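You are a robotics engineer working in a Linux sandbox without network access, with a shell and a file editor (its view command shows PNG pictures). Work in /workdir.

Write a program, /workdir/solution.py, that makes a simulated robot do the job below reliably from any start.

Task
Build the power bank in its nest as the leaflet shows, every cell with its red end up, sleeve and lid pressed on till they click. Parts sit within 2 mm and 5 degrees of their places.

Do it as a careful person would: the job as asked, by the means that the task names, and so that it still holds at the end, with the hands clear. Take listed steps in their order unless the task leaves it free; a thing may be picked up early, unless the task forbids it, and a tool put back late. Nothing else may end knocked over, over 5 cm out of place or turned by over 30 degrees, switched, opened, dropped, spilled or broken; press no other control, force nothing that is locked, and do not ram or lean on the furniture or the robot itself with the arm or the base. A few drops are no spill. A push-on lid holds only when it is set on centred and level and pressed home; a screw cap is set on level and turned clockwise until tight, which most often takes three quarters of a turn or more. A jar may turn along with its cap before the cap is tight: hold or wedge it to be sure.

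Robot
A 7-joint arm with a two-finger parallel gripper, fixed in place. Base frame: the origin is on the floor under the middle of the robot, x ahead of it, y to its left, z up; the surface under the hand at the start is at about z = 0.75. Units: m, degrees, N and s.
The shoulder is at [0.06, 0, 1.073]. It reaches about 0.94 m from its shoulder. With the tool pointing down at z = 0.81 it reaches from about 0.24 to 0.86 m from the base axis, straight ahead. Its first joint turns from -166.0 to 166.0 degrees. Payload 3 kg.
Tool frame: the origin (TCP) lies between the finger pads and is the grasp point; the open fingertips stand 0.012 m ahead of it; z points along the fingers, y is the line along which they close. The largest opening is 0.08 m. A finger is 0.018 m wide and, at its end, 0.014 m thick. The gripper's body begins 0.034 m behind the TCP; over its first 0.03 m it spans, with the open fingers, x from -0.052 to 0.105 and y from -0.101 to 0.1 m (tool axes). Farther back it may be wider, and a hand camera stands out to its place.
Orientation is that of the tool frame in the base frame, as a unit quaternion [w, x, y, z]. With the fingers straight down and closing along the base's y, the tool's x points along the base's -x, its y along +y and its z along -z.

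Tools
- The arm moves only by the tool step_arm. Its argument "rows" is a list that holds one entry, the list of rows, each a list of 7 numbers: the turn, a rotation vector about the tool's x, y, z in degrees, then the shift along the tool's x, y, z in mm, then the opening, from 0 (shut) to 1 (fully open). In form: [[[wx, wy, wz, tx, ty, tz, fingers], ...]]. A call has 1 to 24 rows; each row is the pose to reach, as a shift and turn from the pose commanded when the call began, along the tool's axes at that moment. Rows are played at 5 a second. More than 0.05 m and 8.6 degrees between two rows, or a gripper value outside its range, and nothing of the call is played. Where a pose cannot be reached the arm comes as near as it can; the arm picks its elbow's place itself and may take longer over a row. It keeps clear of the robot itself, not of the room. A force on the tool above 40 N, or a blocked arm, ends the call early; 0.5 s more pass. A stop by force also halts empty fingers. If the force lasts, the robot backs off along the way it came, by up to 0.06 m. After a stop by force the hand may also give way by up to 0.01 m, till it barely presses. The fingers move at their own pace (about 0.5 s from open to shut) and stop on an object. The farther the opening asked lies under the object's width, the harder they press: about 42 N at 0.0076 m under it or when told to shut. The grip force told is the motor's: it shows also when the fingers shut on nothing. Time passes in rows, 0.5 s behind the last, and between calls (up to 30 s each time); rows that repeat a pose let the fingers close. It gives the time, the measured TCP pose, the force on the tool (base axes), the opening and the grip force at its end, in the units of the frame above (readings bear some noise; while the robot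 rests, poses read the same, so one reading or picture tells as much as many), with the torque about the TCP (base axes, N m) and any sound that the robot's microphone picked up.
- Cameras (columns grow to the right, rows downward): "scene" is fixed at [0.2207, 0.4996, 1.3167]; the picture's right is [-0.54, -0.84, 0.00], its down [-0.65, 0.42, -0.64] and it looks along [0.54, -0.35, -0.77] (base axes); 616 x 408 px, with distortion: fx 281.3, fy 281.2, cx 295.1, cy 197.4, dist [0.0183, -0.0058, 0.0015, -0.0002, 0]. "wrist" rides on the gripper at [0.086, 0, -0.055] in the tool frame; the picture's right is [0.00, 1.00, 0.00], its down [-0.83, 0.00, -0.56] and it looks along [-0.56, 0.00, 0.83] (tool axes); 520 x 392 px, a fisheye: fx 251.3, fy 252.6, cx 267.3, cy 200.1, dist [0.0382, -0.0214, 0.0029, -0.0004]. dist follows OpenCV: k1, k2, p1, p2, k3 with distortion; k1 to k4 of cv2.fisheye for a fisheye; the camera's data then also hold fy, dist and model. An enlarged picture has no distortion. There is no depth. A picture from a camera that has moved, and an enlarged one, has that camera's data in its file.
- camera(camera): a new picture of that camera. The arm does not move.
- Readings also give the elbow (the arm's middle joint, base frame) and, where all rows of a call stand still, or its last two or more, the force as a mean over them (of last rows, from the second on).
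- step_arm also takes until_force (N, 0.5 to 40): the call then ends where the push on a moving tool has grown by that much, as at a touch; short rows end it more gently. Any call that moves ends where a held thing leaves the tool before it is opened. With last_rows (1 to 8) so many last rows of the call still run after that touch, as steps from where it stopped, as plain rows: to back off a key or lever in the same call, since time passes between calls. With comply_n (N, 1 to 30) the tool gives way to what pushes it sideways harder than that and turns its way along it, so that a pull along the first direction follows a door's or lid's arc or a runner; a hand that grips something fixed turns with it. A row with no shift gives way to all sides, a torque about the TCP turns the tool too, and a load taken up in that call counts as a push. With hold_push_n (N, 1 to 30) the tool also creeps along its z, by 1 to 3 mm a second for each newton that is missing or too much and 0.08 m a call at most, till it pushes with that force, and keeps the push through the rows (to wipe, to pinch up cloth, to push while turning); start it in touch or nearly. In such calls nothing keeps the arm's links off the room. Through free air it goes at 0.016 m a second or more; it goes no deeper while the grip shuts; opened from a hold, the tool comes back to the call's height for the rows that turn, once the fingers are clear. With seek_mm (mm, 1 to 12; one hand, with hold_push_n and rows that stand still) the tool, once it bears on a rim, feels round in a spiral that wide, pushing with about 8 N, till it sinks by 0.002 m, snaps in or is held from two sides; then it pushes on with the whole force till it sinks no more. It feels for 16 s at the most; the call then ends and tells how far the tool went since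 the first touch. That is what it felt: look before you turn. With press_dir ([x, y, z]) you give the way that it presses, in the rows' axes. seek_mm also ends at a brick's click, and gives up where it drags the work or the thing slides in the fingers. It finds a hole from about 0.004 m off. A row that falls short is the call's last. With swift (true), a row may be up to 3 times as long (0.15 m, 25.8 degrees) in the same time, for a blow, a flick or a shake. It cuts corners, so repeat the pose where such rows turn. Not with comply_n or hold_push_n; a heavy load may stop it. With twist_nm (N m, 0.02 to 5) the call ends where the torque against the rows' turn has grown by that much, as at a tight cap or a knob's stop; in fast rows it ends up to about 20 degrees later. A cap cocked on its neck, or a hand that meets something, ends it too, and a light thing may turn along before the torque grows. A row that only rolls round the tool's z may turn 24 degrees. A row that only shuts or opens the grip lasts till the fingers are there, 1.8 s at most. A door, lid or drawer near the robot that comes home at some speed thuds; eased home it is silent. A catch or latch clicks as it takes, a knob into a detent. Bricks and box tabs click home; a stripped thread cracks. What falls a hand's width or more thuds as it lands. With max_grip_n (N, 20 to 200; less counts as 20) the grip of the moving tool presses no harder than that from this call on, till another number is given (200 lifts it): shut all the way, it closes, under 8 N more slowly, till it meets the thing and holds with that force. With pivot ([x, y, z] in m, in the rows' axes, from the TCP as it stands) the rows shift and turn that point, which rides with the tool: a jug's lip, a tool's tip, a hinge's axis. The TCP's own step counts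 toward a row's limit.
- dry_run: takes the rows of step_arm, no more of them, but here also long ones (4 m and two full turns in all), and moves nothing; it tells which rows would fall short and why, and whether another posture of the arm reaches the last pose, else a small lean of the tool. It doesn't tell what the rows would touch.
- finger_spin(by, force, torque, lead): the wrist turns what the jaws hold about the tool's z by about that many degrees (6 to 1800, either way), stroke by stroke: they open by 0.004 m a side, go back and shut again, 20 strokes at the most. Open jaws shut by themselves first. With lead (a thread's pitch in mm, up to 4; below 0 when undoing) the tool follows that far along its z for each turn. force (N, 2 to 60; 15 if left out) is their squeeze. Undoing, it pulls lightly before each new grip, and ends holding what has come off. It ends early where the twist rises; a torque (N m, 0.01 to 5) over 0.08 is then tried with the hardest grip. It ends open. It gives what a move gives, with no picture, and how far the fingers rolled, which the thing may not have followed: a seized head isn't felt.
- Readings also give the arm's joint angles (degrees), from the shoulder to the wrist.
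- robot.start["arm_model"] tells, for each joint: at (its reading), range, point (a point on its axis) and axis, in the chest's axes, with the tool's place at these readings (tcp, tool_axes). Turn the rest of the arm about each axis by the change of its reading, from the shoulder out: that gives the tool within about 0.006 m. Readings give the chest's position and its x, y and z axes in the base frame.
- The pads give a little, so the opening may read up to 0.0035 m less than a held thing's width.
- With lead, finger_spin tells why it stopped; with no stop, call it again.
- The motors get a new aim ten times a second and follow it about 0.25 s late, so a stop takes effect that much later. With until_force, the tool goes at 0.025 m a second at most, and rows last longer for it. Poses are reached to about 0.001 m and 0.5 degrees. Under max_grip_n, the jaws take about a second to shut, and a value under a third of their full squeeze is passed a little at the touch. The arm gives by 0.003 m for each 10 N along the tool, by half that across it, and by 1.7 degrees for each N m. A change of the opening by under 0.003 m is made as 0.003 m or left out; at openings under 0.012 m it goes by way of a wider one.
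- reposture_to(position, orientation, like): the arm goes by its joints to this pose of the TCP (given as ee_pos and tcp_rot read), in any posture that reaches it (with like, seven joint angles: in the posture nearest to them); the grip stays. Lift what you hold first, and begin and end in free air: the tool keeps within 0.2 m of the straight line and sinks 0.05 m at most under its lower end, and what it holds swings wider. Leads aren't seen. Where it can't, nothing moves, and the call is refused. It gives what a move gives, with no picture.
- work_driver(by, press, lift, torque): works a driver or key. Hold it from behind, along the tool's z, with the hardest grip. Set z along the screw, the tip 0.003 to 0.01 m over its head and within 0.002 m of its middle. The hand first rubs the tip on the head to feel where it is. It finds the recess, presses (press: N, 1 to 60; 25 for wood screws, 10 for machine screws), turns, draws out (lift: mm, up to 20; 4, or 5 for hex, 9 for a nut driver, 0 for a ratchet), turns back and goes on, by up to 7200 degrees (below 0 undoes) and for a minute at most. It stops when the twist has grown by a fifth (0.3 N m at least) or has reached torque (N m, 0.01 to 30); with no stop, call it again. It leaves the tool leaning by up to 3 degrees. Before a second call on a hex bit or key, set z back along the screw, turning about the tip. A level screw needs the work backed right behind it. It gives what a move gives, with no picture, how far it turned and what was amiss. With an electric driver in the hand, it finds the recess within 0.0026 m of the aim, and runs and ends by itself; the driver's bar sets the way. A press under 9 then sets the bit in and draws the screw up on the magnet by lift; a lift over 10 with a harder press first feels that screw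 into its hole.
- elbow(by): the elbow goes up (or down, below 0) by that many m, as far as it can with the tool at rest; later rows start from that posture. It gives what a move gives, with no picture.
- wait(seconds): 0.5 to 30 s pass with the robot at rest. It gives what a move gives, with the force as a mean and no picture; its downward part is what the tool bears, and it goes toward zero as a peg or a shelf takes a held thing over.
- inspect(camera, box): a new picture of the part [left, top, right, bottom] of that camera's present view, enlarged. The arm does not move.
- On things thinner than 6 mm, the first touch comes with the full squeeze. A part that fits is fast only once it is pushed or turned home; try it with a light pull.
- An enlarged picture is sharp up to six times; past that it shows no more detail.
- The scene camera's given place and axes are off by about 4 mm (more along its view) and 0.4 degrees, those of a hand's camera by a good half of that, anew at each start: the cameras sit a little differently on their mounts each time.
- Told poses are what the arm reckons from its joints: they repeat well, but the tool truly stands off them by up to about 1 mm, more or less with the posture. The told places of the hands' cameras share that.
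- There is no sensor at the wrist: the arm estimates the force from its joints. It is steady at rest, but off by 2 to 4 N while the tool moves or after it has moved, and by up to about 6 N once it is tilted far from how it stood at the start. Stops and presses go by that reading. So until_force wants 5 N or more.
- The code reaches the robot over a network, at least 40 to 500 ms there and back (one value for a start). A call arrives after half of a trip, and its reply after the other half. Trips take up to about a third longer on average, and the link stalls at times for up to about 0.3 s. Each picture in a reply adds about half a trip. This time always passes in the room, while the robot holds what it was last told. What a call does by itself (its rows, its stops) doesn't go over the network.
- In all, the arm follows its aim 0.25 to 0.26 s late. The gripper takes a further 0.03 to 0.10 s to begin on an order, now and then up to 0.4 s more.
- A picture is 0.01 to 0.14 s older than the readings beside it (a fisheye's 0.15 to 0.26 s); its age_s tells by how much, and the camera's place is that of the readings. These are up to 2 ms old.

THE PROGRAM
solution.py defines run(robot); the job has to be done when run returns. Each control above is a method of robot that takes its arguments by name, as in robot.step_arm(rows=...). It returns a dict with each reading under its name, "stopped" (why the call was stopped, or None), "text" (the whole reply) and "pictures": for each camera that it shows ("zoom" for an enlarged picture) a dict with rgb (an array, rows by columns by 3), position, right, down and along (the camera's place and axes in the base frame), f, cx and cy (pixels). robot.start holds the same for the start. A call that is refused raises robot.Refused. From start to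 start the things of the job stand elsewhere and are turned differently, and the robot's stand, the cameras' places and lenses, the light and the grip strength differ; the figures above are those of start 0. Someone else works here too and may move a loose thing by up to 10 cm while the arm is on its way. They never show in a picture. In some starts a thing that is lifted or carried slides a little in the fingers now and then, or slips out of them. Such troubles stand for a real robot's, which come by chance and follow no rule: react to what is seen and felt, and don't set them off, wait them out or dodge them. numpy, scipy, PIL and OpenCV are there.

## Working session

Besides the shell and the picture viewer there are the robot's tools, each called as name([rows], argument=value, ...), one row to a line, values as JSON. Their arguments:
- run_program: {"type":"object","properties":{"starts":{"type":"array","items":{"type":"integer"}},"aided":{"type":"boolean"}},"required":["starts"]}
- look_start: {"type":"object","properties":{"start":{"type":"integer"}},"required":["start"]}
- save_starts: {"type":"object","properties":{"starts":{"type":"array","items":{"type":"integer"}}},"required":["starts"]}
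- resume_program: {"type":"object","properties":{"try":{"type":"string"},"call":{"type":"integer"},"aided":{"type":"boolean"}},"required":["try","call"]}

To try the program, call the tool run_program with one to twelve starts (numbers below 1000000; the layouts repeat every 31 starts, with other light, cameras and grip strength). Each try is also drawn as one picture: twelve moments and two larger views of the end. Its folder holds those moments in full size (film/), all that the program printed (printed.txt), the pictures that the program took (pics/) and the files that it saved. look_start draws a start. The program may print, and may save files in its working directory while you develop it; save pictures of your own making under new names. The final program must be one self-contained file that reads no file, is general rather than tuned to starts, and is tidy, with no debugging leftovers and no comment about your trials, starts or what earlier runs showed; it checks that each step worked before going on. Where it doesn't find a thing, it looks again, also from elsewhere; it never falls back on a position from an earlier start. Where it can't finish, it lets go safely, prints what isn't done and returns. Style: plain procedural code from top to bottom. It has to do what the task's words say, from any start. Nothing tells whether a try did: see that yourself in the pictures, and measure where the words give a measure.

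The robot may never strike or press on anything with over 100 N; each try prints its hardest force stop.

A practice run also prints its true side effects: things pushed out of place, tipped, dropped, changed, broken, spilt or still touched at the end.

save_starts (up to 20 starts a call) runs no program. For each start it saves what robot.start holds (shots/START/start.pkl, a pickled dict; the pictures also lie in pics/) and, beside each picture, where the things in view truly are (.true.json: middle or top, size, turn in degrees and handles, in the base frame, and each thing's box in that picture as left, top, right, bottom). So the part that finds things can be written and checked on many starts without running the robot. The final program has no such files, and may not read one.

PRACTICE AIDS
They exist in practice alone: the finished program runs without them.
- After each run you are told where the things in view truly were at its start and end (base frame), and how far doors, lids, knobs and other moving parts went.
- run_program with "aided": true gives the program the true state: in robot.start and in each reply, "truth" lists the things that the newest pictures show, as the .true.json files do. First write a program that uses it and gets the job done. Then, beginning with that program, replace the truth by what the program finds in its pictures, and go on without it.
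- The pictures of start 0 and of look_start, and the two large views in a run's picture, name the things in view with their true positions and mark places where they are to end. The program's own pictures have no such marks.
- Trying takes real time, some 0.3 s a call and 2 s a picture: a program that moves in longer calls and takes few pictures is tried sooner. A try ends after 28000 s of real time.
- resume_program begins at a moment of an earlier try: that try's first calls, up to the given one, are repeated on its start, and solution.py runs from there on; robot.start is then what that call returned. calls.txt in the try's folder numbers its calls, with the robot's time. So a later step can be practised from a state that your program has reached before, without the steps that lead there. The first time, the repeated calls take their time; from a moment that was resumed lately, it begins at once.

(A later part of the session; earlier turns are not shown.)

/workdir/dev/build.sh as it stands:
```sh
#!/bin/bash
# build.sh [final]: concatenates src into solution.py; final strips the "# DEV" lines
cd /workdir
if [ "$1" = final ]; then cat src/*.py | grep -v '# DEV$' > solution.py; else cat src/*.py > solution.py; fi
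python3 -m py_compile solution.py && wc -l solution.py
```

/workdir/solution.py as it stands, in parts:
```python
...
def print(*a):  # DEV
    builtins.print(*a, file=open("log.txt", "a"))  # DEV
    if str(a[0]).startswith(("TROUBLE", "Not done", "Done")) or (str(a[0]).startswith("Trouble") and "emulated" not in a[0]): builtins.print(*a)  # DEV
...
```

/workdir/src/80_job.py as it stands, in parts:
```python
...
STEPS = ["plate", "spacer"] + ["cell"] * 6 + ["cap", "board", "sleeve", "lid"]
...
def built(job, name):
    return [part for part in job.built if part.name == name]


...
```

```bash
cd /workdir; cat src/80_job.py; ps aux | grep -c mock; cat dev/mock.txt | tail -15
```

```text
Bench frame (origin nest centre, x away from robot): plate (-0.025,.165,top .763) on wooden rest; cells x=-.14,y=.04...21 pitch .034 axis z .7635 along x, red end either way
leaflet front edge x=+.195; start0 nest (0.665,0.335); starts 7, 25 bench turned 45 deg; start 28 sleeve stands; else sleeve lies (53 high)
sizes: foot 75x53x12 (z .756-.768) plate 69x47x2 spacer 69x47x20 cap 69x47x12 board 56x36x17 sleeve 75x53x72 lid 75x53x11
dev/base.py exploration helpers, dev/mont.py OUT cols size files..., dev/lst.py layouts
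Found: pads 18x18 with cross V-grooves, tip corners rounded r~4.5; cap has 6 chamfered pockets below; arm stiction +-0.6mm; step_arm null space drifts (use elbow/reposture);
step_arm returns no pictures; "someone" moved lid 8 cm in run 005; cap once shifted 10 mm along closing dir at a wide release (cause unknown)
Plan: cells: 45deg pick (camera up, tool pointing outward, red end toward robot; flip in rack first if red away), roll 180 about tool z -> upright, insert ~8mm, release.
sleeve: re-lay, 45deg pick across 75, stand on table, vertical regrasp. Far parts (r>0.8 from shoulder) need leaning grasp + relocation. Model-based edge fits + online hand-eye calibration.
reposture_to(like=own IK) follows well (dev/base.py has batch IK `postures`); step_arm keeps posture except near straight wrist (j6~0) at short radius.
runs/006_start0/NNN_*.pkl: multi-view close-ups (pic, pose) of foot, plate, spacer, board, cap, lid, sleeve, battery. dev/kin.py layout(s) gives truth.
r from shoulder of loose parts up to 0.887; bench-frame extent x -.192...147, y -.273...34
dims: hole pitch 22, hole d19 chamfer to 21.3; cap pocket 57x37 (60x40 at top); block 42x14; lid flange ~5 + plug 6, slot 43x15; nest plate ~124x99 (z .756), frame 90x68; rails 2mm
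capture range of all chamfers ~ +-1.4mm; reading noise ~0.15mm/0.06deg per picture
Final program is built from src/*.py by dev/build.sh (concatenation)
# ---------------------------------------------------------------- the job

BENCH_HEIGHT = 0.75
STEPS = ["plate", "spacer"] + ["cell"] * 6 + ["cap", "board", "sleeve", "lid"]
# Per part, in mm over the bench: its underside when it is set on, and when it begins to enter.
LEVELS = {"plate": (9, 18), "spacer": (10.9, 18), "cell": (10.9, 30.9), "cap": (68, 75.9), "board": (78.1, 80.2),
          "sleeve": (19, 80.2), "lid": (85.5, 94.6)}
CARRIERS = {"cell": "spacer", "cap": "spacer", "board": "cap"}
SNAP_FITS = ("sleeve", "lid")


def built(job, name):
    return [part for part in job.built if part.name == name]


def seat_of(job, name, like=np.eye(4)):
    """Where the next part belongs, going by the part that takes it; turned as near to a pose as it may be."""
    pose = built(job, CARRIERS[name])[0].pose if name in CARRIERS else job.nest
    way = heading(pose[:3, 0]) + (0 if pose[:3, 0] @ like[:3, 0] > 0 else 180)
    if name == "cell":
        holes = [pose @ shift(x * MM, y * MM) for x, y in HOLES]
        free = [hole for hole in holes if all(distance(hole, cell.pose) > 10 * MM for cell in built(job, "cell"))]
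        under = [hole for hole in free if np.linalg.norm((hole - like)[:2, 3]) < 11 * MM]
        pose, way = (under + free)[0], heading(like[:3, 0])
    return shift(*pose[:2, 3], job.bench[2, 3] + LEVELS[name][0] * MM) @ turn("z", way)


def seat_choices(job, name):
    seat = raised(seat_of(job, name), {"cell": 14 * MM, "plate": 12 * MM}.get(name, 0))
    return [(0, seat @ turn("z", way)) for way in range(0, 360, 20 if name == "cell" else 180)]


def fetch_far_parts(job):
    """Brings the far parts nearer while the stack in the nest is too low to bar the way to them."""
    later = SimpleNamespace(**{**vars(job), "built": list(job.built), "loose": list(job.loose)})
    for name in STEPS[len(job.built):]:
        part = next((part for part in later.loose if part.name == name), None)
        if part and name not in ("plate", "spacer", "cell") and not part.moves:
            plan = plan_for(later, part, seat_choices(later, name))
            far = np.linalg.norm((middle_of(part) - job.shoulder)[:2]) > 0.78
            plan = (not plan or (far and not plan.seats)) and handier_move(job, part)
            if plan:
                print("early", name, round(plan.cost, 1))  # DEV
                carry_out(job, plan)
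        later.loose = [other for other in later.loose if other is not part]
        later.built.append(part_of(name, seat_of(later, name)))


def fetch(job, name):
    """Gets a part into the hand so that it can be seated, first putting it handier if need be.
    Gives the seat, turned as suits the grasp."""
    for _ in range(6):
        parts = sorted((part for part in job.loose if part.name == name),
                       key=lambda part: (-part.moves, apply(inverse(job.bench), middle_of(part))[1]))
        if not parts:
            raise Trouble(f"no {name} is to be seen")
        plan = next_move(job, parts, seat_choices(job, name))
        if not plan:
            drag(job, parts[0])
            lose(job, parts[0])
            raise Trouble(f"the {name} could not be taken where it lay")
        print("move", plan.part.name, plan.seats, round(plan.cost, 1), round(plan.grasp.cost, 1), round(plan.grasp.width * 1e3), (inverse(job.bench) @ plan.place)[:3, 3])  # DEV
        if plan.seats:
            pick(job, plan.part, plan.grasp)
            return seat_of(job, name, plan.place)
        carry_out(job, plan)
    raise Trouble(f"the {name} could not be put handy")


def set_in_place(job, name):
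    """Fetches a part, brings it onto its seat and lets it go there."""
    seat = mouth = fetch(job, name)
    if name == "sleeve":
        mouth = shift(*(built(job, "cap")[0].pose - seat)[:2, 3]) @ seat
    entry = (LEVELS[name][1] - LEVELS[name][0]) * MM
    top = max(corners_of(part.name, part.pose, 0)[:, 2].max() for part in [part_of("nest", job.nest)] + job.built)
    tool, clear = tool_for(job, mouth), top - seat[2, 3] + 12 * MM
    lowest = raised(tool, min(entry, 14 * MM) if name == "cell" else entry)
    travel(job, raised(tool, clear), [lowest, withdrawn(lowest)])
    job.clicks = 0
    insert(job, mouth, seat, entry, clear)
    job.unsettled = let_go(job, seat)


def settle(job):
    """Makes sure that the part that was let go in the nest sits right, and presses a snap fit home.
    A part that can't be put right where it is counts as loose again."""
    part = job.unsettled
    for nudges in range(3):
        seat = seat_of(job, part.name, part.pose)
        if part.name in SNAP_FITS and job.clicks:
            break
        if not find_in_nest(job, part):
            lose(job, part)
            raise Trouble(f"the {part.name} is not to be seen in the nest")
        if sits_right(part, seat):
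            break
        if nudges == 2 or distance(part.pose, seat) > 20 * MM:
            print("TROUBLE (take out)", part.name)  # DEV
            job.unsettled, part.moves = None, 9
            return
        print("TROUBLE (nudge)", part.name)  # DEV
        nudge(job, part, seat)
    if part.name in SNAP_FITS:
        part.pose = seat
        for _ in range(3):
            if not job.clicks:
                press_home(job, part)
        if not job.clicks:
            job.unclicked.append(part.name)
    job.loose = [other for other in job.loose if other is not part]
    job.built.append(part)
    job.unsettled, job.clicks = None, 0


def get_free(job):
    """Lays down what the hand holds and takes the hand up."""
    job.aim, job.unsettled = job.tool, None
    if job.held:
        lay_aside(job)
    move(job, raised(job.aim, max(0, job.bench[2, 3] + 0.24 - job.aim[2, 3])), 15 * MM)


def find_missing(job, views, attempt):
    """Searches for the parts whose places aren't known. One that lies on its seat is left to be settled there."""
    for name in missing(job):
        part = search(job, views, name, attempt)
        if part:
            part.moves = int(name == "cell")
            job.loose.append(part)
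            print("found", name, middle_of(part), part.pose[:3, 2]); compare(job)  # DEV
            if name == STEPS[len(job.built)] and is_upright(part.pose):
                if distance(part.pose, seat_of(job, name, part.pose)) < 20 * MM:
                    job.unsettled = part


def take_stock(job, attempt):
    """Checks that the loose parts still lie where they did, and searches for those that don't."""
    views = overview(job, attempt)
    for part in job.loose:
        if weighed(views, part.name, part.pose, [3, 3, 1, 0, 0, 3]).score < 0.4:
            print("gone", part.name)  # DEV
            lose(job, part)
    find_missing(job, views, attempt)


def prepare(job):
    """Finds the nest and the parts, and learns how the camera sits on the hand. Which way round the sleeve
    lies shows only from near by."""
    views = find_nest(job)
    survey(job, views)
    calibrate(job)
    job.ready = True
    for sleeve in [part for part in job.loose if part.name == "sleeve"]:
        lose(job, sleeve)
    find_missing(job, views, 0)


def new_job(robot):
    job = SimpleNamespace(robot=robot, ready=False, held=None, unsettled=None, loose=[], built=[], unclicked=[],
                          last_seen={}, failed_grasps=[], clicks=0, mounts=[], correction=np.eye(4),
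                          fingers=FULL_OPENING)
    take_reading(job, robot.start)
    job.aim = job.tool
    job.arm, job.chest = robot.start["arm_model"], np.array(robot.start["chest position"])
    job.shoulder = job.chest + job.arm["point"][0]
    job.lens = view_of(robot.start["pictures"]["wrist"])
    job.mount = inverse(job.tool) @ job.lens.told
    job.bench = job.nest = shift(z=BENCH_HEIGHT)
    return job


def build_next(job):
    """Carries out the next step of the leaflet."""
    count = len(job.built)
    for _ in range(3):
        checkpoint(job, STEPS[count])  # DEV
        if not job.unsettled:
            if count == 0:
                fetch_far_parts(job)
            set_in_place(job, STEPS[count])
        settle(job)
        if len(job.built) > count:
            return
    raise Trouble(f"the {STEPS[count]} won't sit right")


def leave(job):
    """Leaves the hand empty, open and clear of the work."""
    try:
        get_free(job)
    except (Trouble, job.robot.Refused) as trouble:
        print(f"Trouble: {trouble}.")
    if job.held:
        job.held = None
        move(job, raised(job.tool, job.bench[2, 3] - job.tool[2, 3]), 4 * MM, guard=6, may_stop=ANY_REASON)
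        set_fingers(job, job.opening + 10 * MM)
        move(job, raised(job.aim, 0.1), 15 * MM, may_stop=ANY_REASON)


def run(robot):
    job = new_job(robot)
    if RESUME: vars(job).update(pickle.loads(RESUME))  # DEV
    failures = 0
    while len(job.built) < len(STEPS) and failures < 7:
        try:
            if failures:
                get_free(job)
            if not job.ready:
                prepare(job)
            elif failures:
                take_stock(job, failures - 1)
            if missing(job):
                take_stock(job, failures + 1)
            build_next(job)
            failures = 0
        except (Trouble, robot.Refused) as trouble:
            print(f"Trouble: {trouble}.")
            failures += 1
            checkpoint(job, "trouble")  # DEV
    leave(job)
    missing = STEPS[len(job.built):] + [f"the click of the {name}" for name in job.unclicked]
    print("Not done: " + ", ".join(missing) + "." if missing else "Done: the power bank is built.")
2
14 40s pla>12^4 spa~2>0^3 cel cel>0^5 cel cel>11^9 cel cel>12^9 cel cel>11^9 cel cel>12^9 cel>11^9 cap~3>0^10 boa>0^10 sle sle>0^11 lid>1^11
15 42s pla>12^4 spa~1>0^3 cel cel>0^5 cel cel>11^9 cel cel>12^9 cel cel>11^9 cel cel>12^9 cel cel>11^9 cap~2>0^9 boa~1>0^10 sle sle>0^11 lid>0^11
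16 40s pla>12^4 spa>0^3 cel cel>0^7 cel cel>11^9 cel cel>12^9 cel cel>11^9 cel cel>12^9 cel cel>11^9 cap>0^9 boa>0^10 sle sle>0^11 lid>1^11
17 42s pla>12^4 spa>0^3 cel cel>0^5 cel cel>1^9 cel cel>12^9 cel cel>12^9 cel cel>12^9 cel>12^9 cap>0^9 boa>0^10 sle sle>0^11 lid>1^11
18 47s pla>12^4 spa~2>0^3 cel cel>0^7 cel cel>5^9 cel~5 cel>12^9 cel cel>5^9 cel cel>12^9 cel cel>5^9 cap>0^9 boa>0^10 sle sle>0^11 lid>1^11
19 45s pla>12^4 spa~1>0^3 cel cel>0^5 cel cel>11^9 cel cel>12^9 cel cel>11^9 cel cel>12^9 cel cel>11^9 cap>0^9 boa~1>0^10 sle sle>0^11 lid>0^11
20 48s pla>12^4 spa~2>0^3 cel cel>0^6 cel cel>11^9 cel cel>6^9 cel cel>12^9 cel cel>6^9 cel SHORT cel>12^9 cap~2>0^9 boa>0^10 sle~2 sle sle>0^11 lid>1^11
21 58s pla>12^4 spa>0^6 cel cel>0^9 cel cel>1^9 cel cel>12^9 cel cel>12^9 cel cel>12^9 cel>12^9 cap>0^9 boa>0^10 sle sle sle>0^11 lid~1>0^11
22 46s pla>12^4 spa~6 spa>0^3 cel cel>0^5 cel~2 cel>11^9 cel cel>12^9 cel cel>11^9 cel cel>12^9 cel cel>11^9 cap>0^9 boa~4>0^10 sle sle>0^11 lid>1^11
23 41s pla>12^4 spa~4>0^3 cel cel>0^5 cel cel>5^9 cel cel>12^9 cel cel>5^9 cel cel>12^9 cel cel>5^9 cap>0^9 boa~2>0^10 sle sle>0^11 lid>1^11
24 47s cap~3 pla>12^4 spa>0^3 cel cel>0^5 cel cel>11^9 cel cel>12^9 cel cel>11^9 cel cel>12^9 cel>11^9 cap>0^9 boa>0^10 sle sle>0^11 lid>1^11
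25 47s pla>12^4 spa~6 spa>0^3 cel cel>0^5 cel cel>12^10 cel cel>12^9 cel cel>12^9 cel cel>12^9 cel cel>12^9 cap~4>0^9 1view boa>0^10 sle sle sle>0^11 lid>1^11
26 52s pla>12^4 spa~1>0^3 cel cel>0^7 cel cel>0^9 cel cel>12^9 cel cel>8^9 cel~2 cel>12^9 cel cel>12^9 cap~1>0^9 boa>0^10 sle sle>0^11 lid>1^11
27 56s pla>12^4 spa>0^4 cel cel>0^7 cel cel>0^9 cel cel>12^9 cel cel>8^9 cel cel>12^9 cel cel>8^9 cap>0^9 boa~3 boa>0^10 sle sle sle>0^11 lid>1^11
28 39s pla>12^4 spa~4 spa>0^4 cel cel>0^5 cel cel>12^9 cel cel>6^9 cel cel>12^9 cel cel>6^9 cel>12^9 cap>0^9 boa>0^10 sle>0^11 lid>1^11
```

```bash
cd /workdir; python - <<'E'
p='src/80_job.py'
s=open(p).read()
s=s.replace('''    missing = STEPS[len(job.built):] + [f"the click of the {name}" for name in job.unclicked]
    print("Not done: " + ", ".join(missing) + "." if missing else "Done: the power bank is built.")''','''    undone = STEPS[len(job.built):] + [f"the click of the {name}" for name in job.unclicked]
    print("Not done: " + ", ".join(undone) + "." if undone else "Done: the power bank is built.")''')
open(p,'w').write(s)
E
cat > dev/lint.py <<'E'
"""Static checks: undefined globals, locals shadowing globals, unused globals, long lines."""
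import ast, sys, builtins, symtable
f=sys.argv[1] if len(sys.argv)>1 else 'solution.py'
src=open(f).read()
top=symtable.symtable(src,f,'exec')
G={s.get_name() for s in top.get_symbols() if s.is_assigned() or s.is_imported() or s.is_namespace()}
used=set()
def walk(t,path):
    for s in t.get_symbols():
        n=s.get_name()
        if t is not top:
            if s.is_global() and s.is_referenced():
                used.add(n)
                if n not in G and not hasattr(builtins,n): print('UNDEFINED',path,n)
            if s.is_local() and n in G and not n.startswith('.'): print('shadow',path,n)
            if s.is_local() and not s.is_referenced() and not s.is_parameter() and not n.startswith(('_','.')):
                inner=any(n in [x.get_name() for x in c.get_symbols()] for c in allc(t))
                if not inner: print('unused local',path,n)
            if s.is_parameter() and not s.is_referenced() and not n.startswith(('_','.')):
                inner=any(n in [x.get_name() for x in c.get_symbols()] for c in allc(t))
                if not inner: print('unused param',path,n)
        elif s.is_referenced():
            used.add(n)
            if n not in G and not hasattr(builtins,n): print('UNDEFINED top',n)
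    for c in t.get_children(): walk(c,path+'/'+c.get_name())
def allc(t):
    for c in t.get_children():
        yield c
        yield from allc(c)
walk(top,'')
print('unused globals',sorted(G-used-{'run'}))
for i,l in enumerate(src.split('\n'),1):
    if len(l)>120 and not l.endswith('# DEV'): print('long',i,len(l))
E
dev/build.sh final; python dev/lint.py; dev/build.sh; sed -i 's/^STRESS = 0/STRESS = 1/' solution.py; pkill -f mock.py
```

```text
2058 solution.py
shadow /shift x
shadow /shift y
shadow /prism at
shadow /block at
unused param /walls length
unused param /walls width
unused param /walls thickness
unused param /walls low
unused param /walls high
unused param /boxes_of pose
shadow /hidden leave
shadow /rise_over leave
unused param /hand_boxes tool
unused param /box_points spacing
shadow /points_of body
shadow /finger_points x
shadow /finger_points y
unused local /edge_profiles middle
shadow /edge_profiles move
unused param /profiles_of motion
unused param /profiles_of frame
unused param /profiles_of reach
unused local /profiles_of part
unused local /profiles_of others
unused local /along_cell angles
shadow /take_reading x
shadow /take_reading y
shadow /arm_frames i
unused local /postures bearing
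shadow /swing x
shadow /swing y
unused param /corners_of margin
unused local /corners_of signs
shadow /solve_camera x
shadow /solve_camera/misfit x
shadow /calibrate turned
shadow /stencil/genexpr x
shadow /stencil/genexpr y
shadow /stencil/genexpr x
shadow /stencil/genexpr y
shadow /bench_in y
shadow /bench_in i
unused local /rectangles_in edges_across
shadow /rectangles_in i
shadow /rectangles_in x
shadow /rectangles_in y
shadow /rectangles_in at
unused param /weighed spread
shadow /overview y
unused local /poses_by_colour middle
shadow /poses_by_colour i
shadow /lettering_lean lower
shadow /close_views x
shadow /close_views y
unused local /obstacles wider
unused param /hand_fits job
unused param /turned frame
shadow /free_places i
shadow /free_places x
shadow /free_places y
shadow /free_slots x
shadow /free_slots y
unused param /loose_boxes without
shadow /handier_move move
shadow /next_move move
unused param /in_the_way without
unused param /built name
shadow /seat_of x
shadow /seat_of y
unused local /seat_choices seat
unused globals []
long 259 122
long 964 127
long 1362 123
2137 solution.py
```

```bash
cd /workdir; cat src/10_head.py src/15_dev.py src/40_arm.py
```

```text
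"""Builds the power bank in its nest: plate, spacer, six cells, cap, board, sleeve, lid.

Lengths are in metres unless they are multiplied by MM. A pose is a 4 x 4 matrix. A part's frame
lies in the middle of its underside, x along its long side and z up as it stands in the bank.
The bench frame lies on the bench under the nest, x toward the leaflet.
"""
from types import SimpleNamespace

import cv2
import numpy as np
from scipy import ndimage
from scipy.optimize import least_squares
from scipy.spatial.transform import Rotation

MM = 0.001
UP = np.array([0.0, 0.0, 1.0])


class Trouble(Exception):
    """A step did not work out; it may be tried again."""


# ---------------------------------------------------------------- poses

def pose_of(position=(0, 0, 0), rotation=np.eye(3)):
    pose = np.eye(4)
    pose[:3, :3], pose[:3, 3] = rotation, position
    return pose


def shift(x=0.0, y=0.0, z=0.0):
    return pose_of((x, y, z))


def turn(axis, degrees):
    return pose_of(rotation=Rotation.from_euler(axis, degrees, degrees=True).as_matrix())


def inverse(pose):
    return np.linalg.inv(pose)


def apply(pose, points):
    return np.asarray(points) @ pose[:3, :3].T + pose[:3, 3]


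def unit(vectors):
    return vectors / (np.linalg.norm(vectors, axis=-1, keepdims=True) + 1e-12)


def step_of(vector):
    """The pose of a shift and a rotation vector (radians)."""
    return pose_of(vector[:3], Rotation.from_rotvec(vector[3:]).as_matrix())


def vector_of(pose):
    return np.r_[pose[:3, 3], Rotation.from_matrix(pose[:3, :3]).as_rotvec()]


def heading(vector):
    return np.degrees(np.arctan2(vector[1], vector[0]))


def angle_between(a, b):
    return np.degrees(np.arccos(np.clip(unit(a) @ unit(b), -1, 1)))


def distance(a, b):
    return np.linalg.norm(a[:3, 3] - b[:3, 3])


import pickle, builtins  # DEV
def print(*a):  # DEV
    builtins.print(*a, file=open("log.txt", "a"))  # DEV
    if str(a[0]).startswith(("TROUBLE", "Not done", "Done")) or (str(a[0]).startswith("Trouble") and "emulated" not in a[0]): builtins.print(*a)  # DEV
np.set_printoptions(precision=3, suppress=True, linewidth=200)  # DEV
def log(job, kind, goal):  # DEV
    r = job.reply; extra = {k: v for k, v in r.items() if 'sound' in k or 'heard' in k}  # DEV
    open("moves.txt", "a").write(f"{r['clock']} {kind} {r['ee_pos']} err {((job.tool[:3,3]-goal[:3,3])*1e3).round(1)} F {r['contact_force']} open {r['opening']} q {job.joints.round().astype(int)} {(r['stopped'] or '')[:70]} {extra or ''}\n")  # DEV
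    if extra: print("SOUND", r['clock'], extra)  # DEV
def note(name, pose, support, before=None):  # DEV
    before = pose if before is None else before  # DEV
    print(f"  fit {name} {pose[:3,3].round(4).tolist()} d {((pose[:3,3]-before[:3,3])*1e3).round(1)} {np.degrees(vector_of(pose @ inverse(before))[3:]).round(1)} s {support:.2f}")  # DEV
def keep_view(job, picture, view):  # DEV
    job.count = getattr(job, "count", 0) + 1  # DEV
    state = {k: getattr(job, k, None) for k in ("held", "loose", "built", "correction", "mount", "nest", "bench", "opening", "tool")}  # DEV
    pickle.dump(dict(pic={**picture, "rgb": cv2.imencode(".jpg", picture["rgb"][..., ::-1], [cv2.IMWRITE_JPEG_QUALITY, 97, cv2.IMWRITE_JPEG_SAMPLING_FACTOR, cv2.IMWRITE_JPEG_SAMPLING_FACTOR_444])[1]}, state=state, clock=job.reply["clock"], truth=job.picture_truth), open(f"v{job.count:03d}.pkl", "wb"))  # DEV
    job.seen = getattr(job, "seen", [])[-60:] + list(job.picture_truth or [])  # DEV
    open("log.txt", "a").write(f"  view {job.count} t={job.reply['clock']}\n")  # DEV
def checkpoint(job, name):  # DEV
    print("=====", name, job.reply["clock"])  # DEV
    state = {k: v for k, v in vars(job).items() if k not in ("robot", "reply")}; state["lens"] = SimpleNamespace(**{**vars(job.lens), "image": job.lens.image.astype(np.uint8) * 0})  # DEV
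    pickle.dump(state, open(f"c{job.reply['clock']:06.1f}.pkl", "wb"))  # DEV
RESUME = None  # DEV
def compare(job):  # DEV
    things = {tuple(t["centre"]): t for t in job.seen}.values(); out = ""  # DEV
    for p in job.loose:  # DEV
        ts = [t for t in things if t["name"].endswith(p.name) and (p.name != "cell" or "battery" in t["name"])]  # DEV
        if ts:  # DEV
            t = min(ts, key=lambda t: np.linalg.norm(t["centre"] - middle_of(p))); axis = p.pose[:3, 0] if is_upright(p.pose) else np.cross(UP, p.pose[:3, 2])  # DEV
            out += f" {p.name[:3]} {np.linalg.norm((t['centre'] - middle_of(p))[:2]) * 1e3:.0f}/{(heading(axis) - t['yaw'] + 90) % (360 if p.name == 'sleeve' else 180) - 90:.0f}"  # DEV
    print("errors", out)  # DEV
STRESS = 0  # DEV
def stress_now(job, chance):  # DEV
    if not hasattr(job, "rng"): job.rng, job.slips = np.random.default_rng(int(abs(job.nest[0, 3]) * 1e7) % 100000), {}  # DEV
    if not STRESS or not job.held or getattr(job, "stressing", 0) or job.slips.get(job.held.name, 0) >= (4 if job.held.name == "cell" else 1) or job.rng.random() > chance * STRESS: return False  # DEV
    job.slips[job.held.name] = job.slips.get(job.held.name, 0) + 1; job.stressing = 1; return True  # DEV
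def stress_rows(job, rows, carrying):  # DEV
    if job.held and np.linalg.norm(rows[-1, 3:6]) > 4 and len(rows) > 3 and stress_now(job, 0.22 if carrying else 0.04):  # DEV
        k = job.rng.integers(0, len(rows) - 2); rows = rows[:k + 3].copy(); rows[k:, 6] = min(1, (job.held.width + 10 * MM) / FULL_OPENING)  # DEV
    return rows  # DEV
def stress_drop(job):  # DEV
    if not getattr(job, "stressing", 0): return  # DEV
    p = inverse(job.bench) @ job.tool @ job.held.pose; print("TROUBLE (stress)", job.held.name, (p[:3, 3] * 1e3).round(), "z", p[:3, 2].round(1), job.reply["clock"]); job.stressing = 0  # DEV
    held, job.held = job.held, None; job.fingers = min(FULL_OPENING, held.width + 10 * MM); move(job, raised(job.aim, 0.05), 20 * MM); lose(job, part_of(held.name, job.bench @ p)); set_fingers(job, 0)  # DEV
    raise Trouble(f"the {held.name} slipped out of the fingers (emulated)")  # DEV
def keep_study(job, name, point, near, count):  # DEV
    pickle.dump(dict(name=name, point=point, near=near, views=list(range(job.count - count + 1, job.count + 1))), open(f"s{job.count:03d}.pkl", "wb"))  # DEV
# ---------------------------------------------------------------- the arm

FULL_OPENING = 80 * MM
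CARRYING_STEP = 11 * MM
ANY_REASON = [""]
DOWN = turn("y", 180)


def take_reading(job, reply):
    w, x, y, z = reply["tcp_rot"]
    job.reply = reply
    job.tool = pose_of(reply["ee_pos"], Rotation.from_quat([x, y, z, w]).as_matrix())
    job.joints = np.array(reply["joint angles"], float)
    job.opening = reply["opening"]
    job.clicks += any(word in str(reply.get("heard")) for word in ("snap", "click"))


def arm_frames(job, joints):
    """For rows of joint angles: the tool's places and axes, and the joints' places and axes."""
    model, chest = job.arm, job.chest
    rotation, offset = np.tile(np.eye(3), (len(joints), 1, 1)), np.zeros((len(joints), 3))
    places, axes = [], []
    for i in range(7):
        point, axis = chest + model["point"][i], unit(np.array(model["axis"][i], float))
        places.append(rotation @ point + offset)
        axes.append(rotation @ axis)
        cross, angle = np.cross(np.eye(3), axis), np.radians(joints[:, i] - model["at"][i])[:, None, None]
        rotation = rotation @ (np.eye(3) + np.sin(angle) * cross + (1 - np.cos(angle)) * (cross @ cross))
        offset = places[-1] - rotation @ point
    return (rotation @ (chest + model["tcp"]) + offset, rotation @ np.array(model["tool_axes"]).T,
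            np.stack(places, 1), np.stack(axes, 1))


def tool_poses(job, joints):
    tcp, rotation, _, _ = arm_frames(job, joints)
    return np.array([pose_of(*frame) for frame in zip(tcp, Rotation.from_matrix(rotation).as_matrix())])


def solve_joints(job, goal, joints, rounds):
    """Draws rows of joint angles to a tool pose, or each to its own, the third joint held.
    Gives them and which arrived."""
    low, high = np.array(job.arm["range"]).T
    for _ in range(rounds):
        tcp, rotation, places, axes = arm_frames(job, joints)
        twist = Rotation.from_matrix(goal[..., :3, :3] @ rotation.transpose(0, 2, 1)).as_rotvec()
        error = np.c_[goal[..., :3, 3] - tcp, 0.3 * twist]
        rates = np.concatenate([np.cross(axes, tcp[:, None] - places), 0.3 * axes], 2)
        rates[:, 2] = 0
        normal = rates.transpose(0, 2, 1) @ rates + 1e-4 * np.eye(6)
        change = np.degrees(rates @ np.linalg.solve(normal, error[..., None]))[..., 0]
        joints = np.clip(joints + change / np.maximum(1, np.abs(change).max(1, keepdims=True) / 20), low, high)
    return joints, np.linalg.norm(error, axis=1) < 0.5 * MM


def within_reach(job, goal):
    return np.linalg.norm(apply(goal, [0, 0, -0.207]) - job.shoulder) < 0.805


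def postures(job, goals):
    """Postures for the first of some tool poses from which the arm can go on through the others,
    the most comfortable first, and their costs."""
    if not all(within_reach(job, goal) for goal in goals):
        return np.zeros((0, 7)), np.zeros(0)
    low, high = np.array(job.arm["range"]).T
    bearing = heading(goals[0][:3, 3] - job.shoulder)
    seeds = np.array([[bearing - swivel, 40, swivel, 105, forearm, 35, roll] for swivel in (-30, -15, 0, 15, 30)
                      for forearm in (-100, 0, 100) for roll in (-160, -45, 70)], float)
    first, good = solve_joints(job, goals[0], seeds, 35)
    first = first[good]
    if len(first) == 0:
        return first, np.zeros(0)
    first = first[np.unique(np.round(first[:, [2, 4, 6]] / 5), axis=0, return_index=True)[1]]
    joints, costs = first, np.zeros(len(first))
    for goal in goals:
        joints, good = solve_joints(job, goal, joints, 10)
        margin = np.minimum(joints - low, high - joints)
        margin[:, 3] -= 18
        cost = ((joints[:, 2] / 30)**2 + np.sum(np.maximum(0, 22 - margin)**2, 1) / 100
                + np.maximum(0, 22 - joints[:, 5]) / 8 + np.abs(joints - first).max(1) / 40)
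        wrist_height = arm_frames(job, joints)[2][:, 4, 2] - job.bench[2, 3]
        costs = np.maximum(costs, np.where(good & (margin.min(1) > 2) & (wrist_height > 0.085), cost, np.inf))
    order = np.argsort(costs)[:np.isfinite(costs).sum()]
    return first[order], costs[order]


def lose(job, part):
    """Notes that a part is no longer known to be where it was."""
    job.loose = [other for other in job.loose if other is not part]
    job.last_seen[part.name] = part


def check_hold(job):
    if job.held and job.opening < job.held.width - 4 * MM:
        name = job.held.name
        lose(job, part_of(name, job.tool @ job.held.pose))
        job.held = None
        raise Trouble(f"the {name} slipped out of the fingers")


def poses_between(start, goal, step):
    way = vector_of(inverse(start) @ goal)
    count = int(max(1, np.ceil(np.linalg.norm(way[:3]) / step), np.ceil(np.degrees(np.linalg.norm(way[3:])) / 6)))
    return [start @ step_of(way * k / count) for k in range(1, count + 1)]


def move(job, goal, step=40 * MM, guard=None, rest=0, may_stop=(), push=None, via=()):
    """Moves the tool straight to a pose, or via others, by at most step a row. With a guard (N) the move ends
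    at a touch; with a push (N) the tool keeps bearing on what is ahead of it.
    Tells whether it was stopped; but for that touch a stop is trouble, unless may_stop names its reason."""
    options = {"until_force": guard} if guard else {"hold_push_n": push} if push else {}
    ends = [job.aim, *via, goal]
    poses = [pose for start, end in zip(ends, ends[1:]) for pose in poses_between(start, end, step)] + [goal] * rest
    while poses:
        played, poses = poses[:24], poses[24:]
        ways = [vector_of(inverse(job.aim) @ pose) for pose in played]
        rows = np.array([[*np.degrees(way[3:]), *way[:3] / MM, job.fingers / FULL_OPENING] for way in ways])
        rows = stress_rows(job, rows, len(via))  # DEV
        take_reading(job, job.robot.step_arm(rows=[rows.tolist()], **options))
        stopped = job.reply["stopped"]
        job.aim = job.tool if stopped or push else played[-1]
        job.aim = job.aim if stopped or push else played[len(rows) - 1]  # DEV
        log(job, "carry" if len(via) else "move", goal); stress_drop(job)  # DEV
        check_hold(job)
        if stopped and any(reason in stopped for reason in ["force"] * bool(guard) + list(may_stop)):
            return True
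        if stopped and (job.held or "left the tool" not in stopped):
            raise Trouble(f"the arm was stopped: {stopped}")
        if stopped:
            poses = poses_between(job.aim, goal, step) + [goal] * rest
    return False


def move_exactly(job, goal, tolerance=0.35 * MM, step=10 * MM):
    """Moves to a pose and makes up for what the joints' friction leaves over."""
    move(job, goal, step, rest=1)
    for _ in range(4):
        miss = inverse(job.tool) @ goal
        if np.linalg.norm(miss[:3, 3]) < tolerance:
            break
        move(job, job.aim @ step_of(0.8 * vector_of(miss)), rest=1)


def set_fingers(job, opening):
    job.fingers = float(np.clip(opening, 0, FULL_OPENING))
    move(job, job.aim, rest=2)


def raised(pose, height):
    return shift(z=height) @ pose


def moved_points(job, poses, joints):
    """For each of some tool poses and postures: points on the hand, on its load and under the wrist."""
    points = np.concatenate([PALM_POINTS[::2], finger_points(job.opening)])
    if job.held:
        points = np.concatenate([points, apply(job.held.pose, points_of(job.held.name))])
    wrist = arm_frames(job, joints)[2][:, 4, None] + box_points(np.zeros(3), np.full(3, 0.062), 0.03)
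    return np.concatenate([np.array([apply(pose, points) for pose in poses]), wrist], 1)


def path_is_clear(job, start, end, boxes):
    """Whether the hand and the wrist keep off the boxes from one posture to another."""
    joints = np.linspace(start, end, 3 + int(np.abs(end - start).max() / 2.5))
    points = moved_points(job, tool_poses(job, joints), joints).reshape(-1, 3)
    return gap_to(points[points[:, 2] < job.bench[2, 3] + 0.3], boxes).min(initial=1) > 7 * MM


def swing(job, goal, joints, depth=0):
    """Goes by the joints to a posture; in halves where the robot won't take it in one."""
    x, y, z, w = Rotation.from_matrix(goal[:3, :3]).as_quat().tolist()
    try:
        reply = job.robot.reposture_to(position=goal[:3, 3].tolist(), orientation=[w, x, y, z], like=joints.tolist())
    except job.robot.Refused as refusal:
        if depth == 2:
            raise Trouble(f"the arm can't get there: {refusal}")
        halfway = (job.joints + joints) / 2
        swing(job, tool_poses(job, halfway[None])[0], halfway, depth + 1)
        swing(job, goal, joints, depth + 1)
        return
    take_reading(job, reply)
    job.aim = job.tool if reply["stopped"] else goal
    log(job, "swing", goal)  # DEV
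    check_hold(job)
    if reply["stopped"]:
        raise Trouble(f"the arm was stopped: {reply['stopped']}")


def lifted(job, pose, joints, height):
    """A tool pose and its posture, raised to a height as far as the arm can."""
    (higher,), reached = solve_joints(job, raised(pose, max(0, height - pose[2, 3])), joints[None], 12)
    return (raised(pose, max(0, height - pose[2, 3])), higher) if reached[0] else (pose, joints)


def swing_clear(job, goal, joints, boxes):
    """Swings the empty hand to a pose, as low as the things on the bench allow. Tells whether it could."""
    start, first, end, last = job.aim, job.joints, goal, joints
    for height in min(start[2, 3], end[2, 3]) + np.array([0, 0.02, 0.04, 0.06, 0.09, 0.12, 0.16, 0.22]):
        (start, first), (end, last) = lifted(job, start, first, height), lifted(job, end, last, height)
        if path_is_clear(job, first, last, boxes):
            if distance(start, job.aim) > MM:
                move(job, start, 20 * MM)
            swing(job, end, last)
            if distance(end, goal) > MM:
                move(job, goal, 20 * MM)
            return True
    return False


def low_way(job, goal, end, boxes, straightness):
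    """Tool poses and postures on the way to a goal that keep the load just over the things on the bench,
    or None. The joints turn evenly, but for what it takes to straighten the way and to keep it low."""
    count = 3 + int(max(np.abs(end - job.joints).max() / 4, distance(job.aim, goal) / CARRYING_STEP))
    joints = np.linspace(job.joints, end, count)
    poses = tool_poses(job, joints)
    poses[:, :3, 3] += straightness * (np.linspace(job.aim[:3, 3], goal[:3, 3], count) - poses[:, :3, 3])
    points = moved_points(job, poses, solve_joints(job, poses, joints, 12)[0])
    rises = rise_over(points.reshape(-1, 3), boxes, 14 * MM).reshape(count, -1).max(1)
    rises[[0, -1]] = rises[[0, -1]].clip(0)
    apart = np.abs(np.arange(count)[:, None] - np.arange(count))
    poses[:, 2, 3] += np.max(rises - CARRYING_STEP * (apart - 1).clip(0), 1)
    joints, reached = solve_joints(job, poses, joints, 15)
    return (poses, joints) if reached.all() and np.abs(np.diff(joints, axis=0)).max() < 12 else None


def carry(job, goal, end, boxes):
    """Carries the load to a pose, slowly and low over the bench. Tells whether it could."""
    way = low_way(job, goal, end, boxes, 1) or low_way(job, goal, end, boxes, 0.5) or low_way(job, goal, end, boxes, 0)
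    if way:
        for stretch in np.array_split(np.arange(len(way[0])), 1 + len(way[0]) // 20):
            poses, joints = way[0][stretch], way[1][stretch[-1]]
            short = move(job, poses[-1], CARRYING_STEP + 2 * MM, may_stop=["out of reach"], via=poses[:-1])
            if short or np.abs(job.joints - joints).max() > 10:
                swing(job, poses[-1], joints)
        if distance(job.aim, goal) > MM:
            move(job, goal, 8 * MM)
    return bool(way)


def travel(job, goal, onward=()):
    """Takes the tool to a pose, in a posture that suits the poses that follow."""
    choices, costs = postures(job, [goal, *onward])
    order = np.argsort(costs + np.abs(choices - job.joints).max(1) / 150)
    boxes = obstacles(job)
    if not any((carry if job.held else swing_clear)(job, goal, joints, boxes) for joints in choices[order[:6]]):
        raise Trouble("no clear way for the arm")
```

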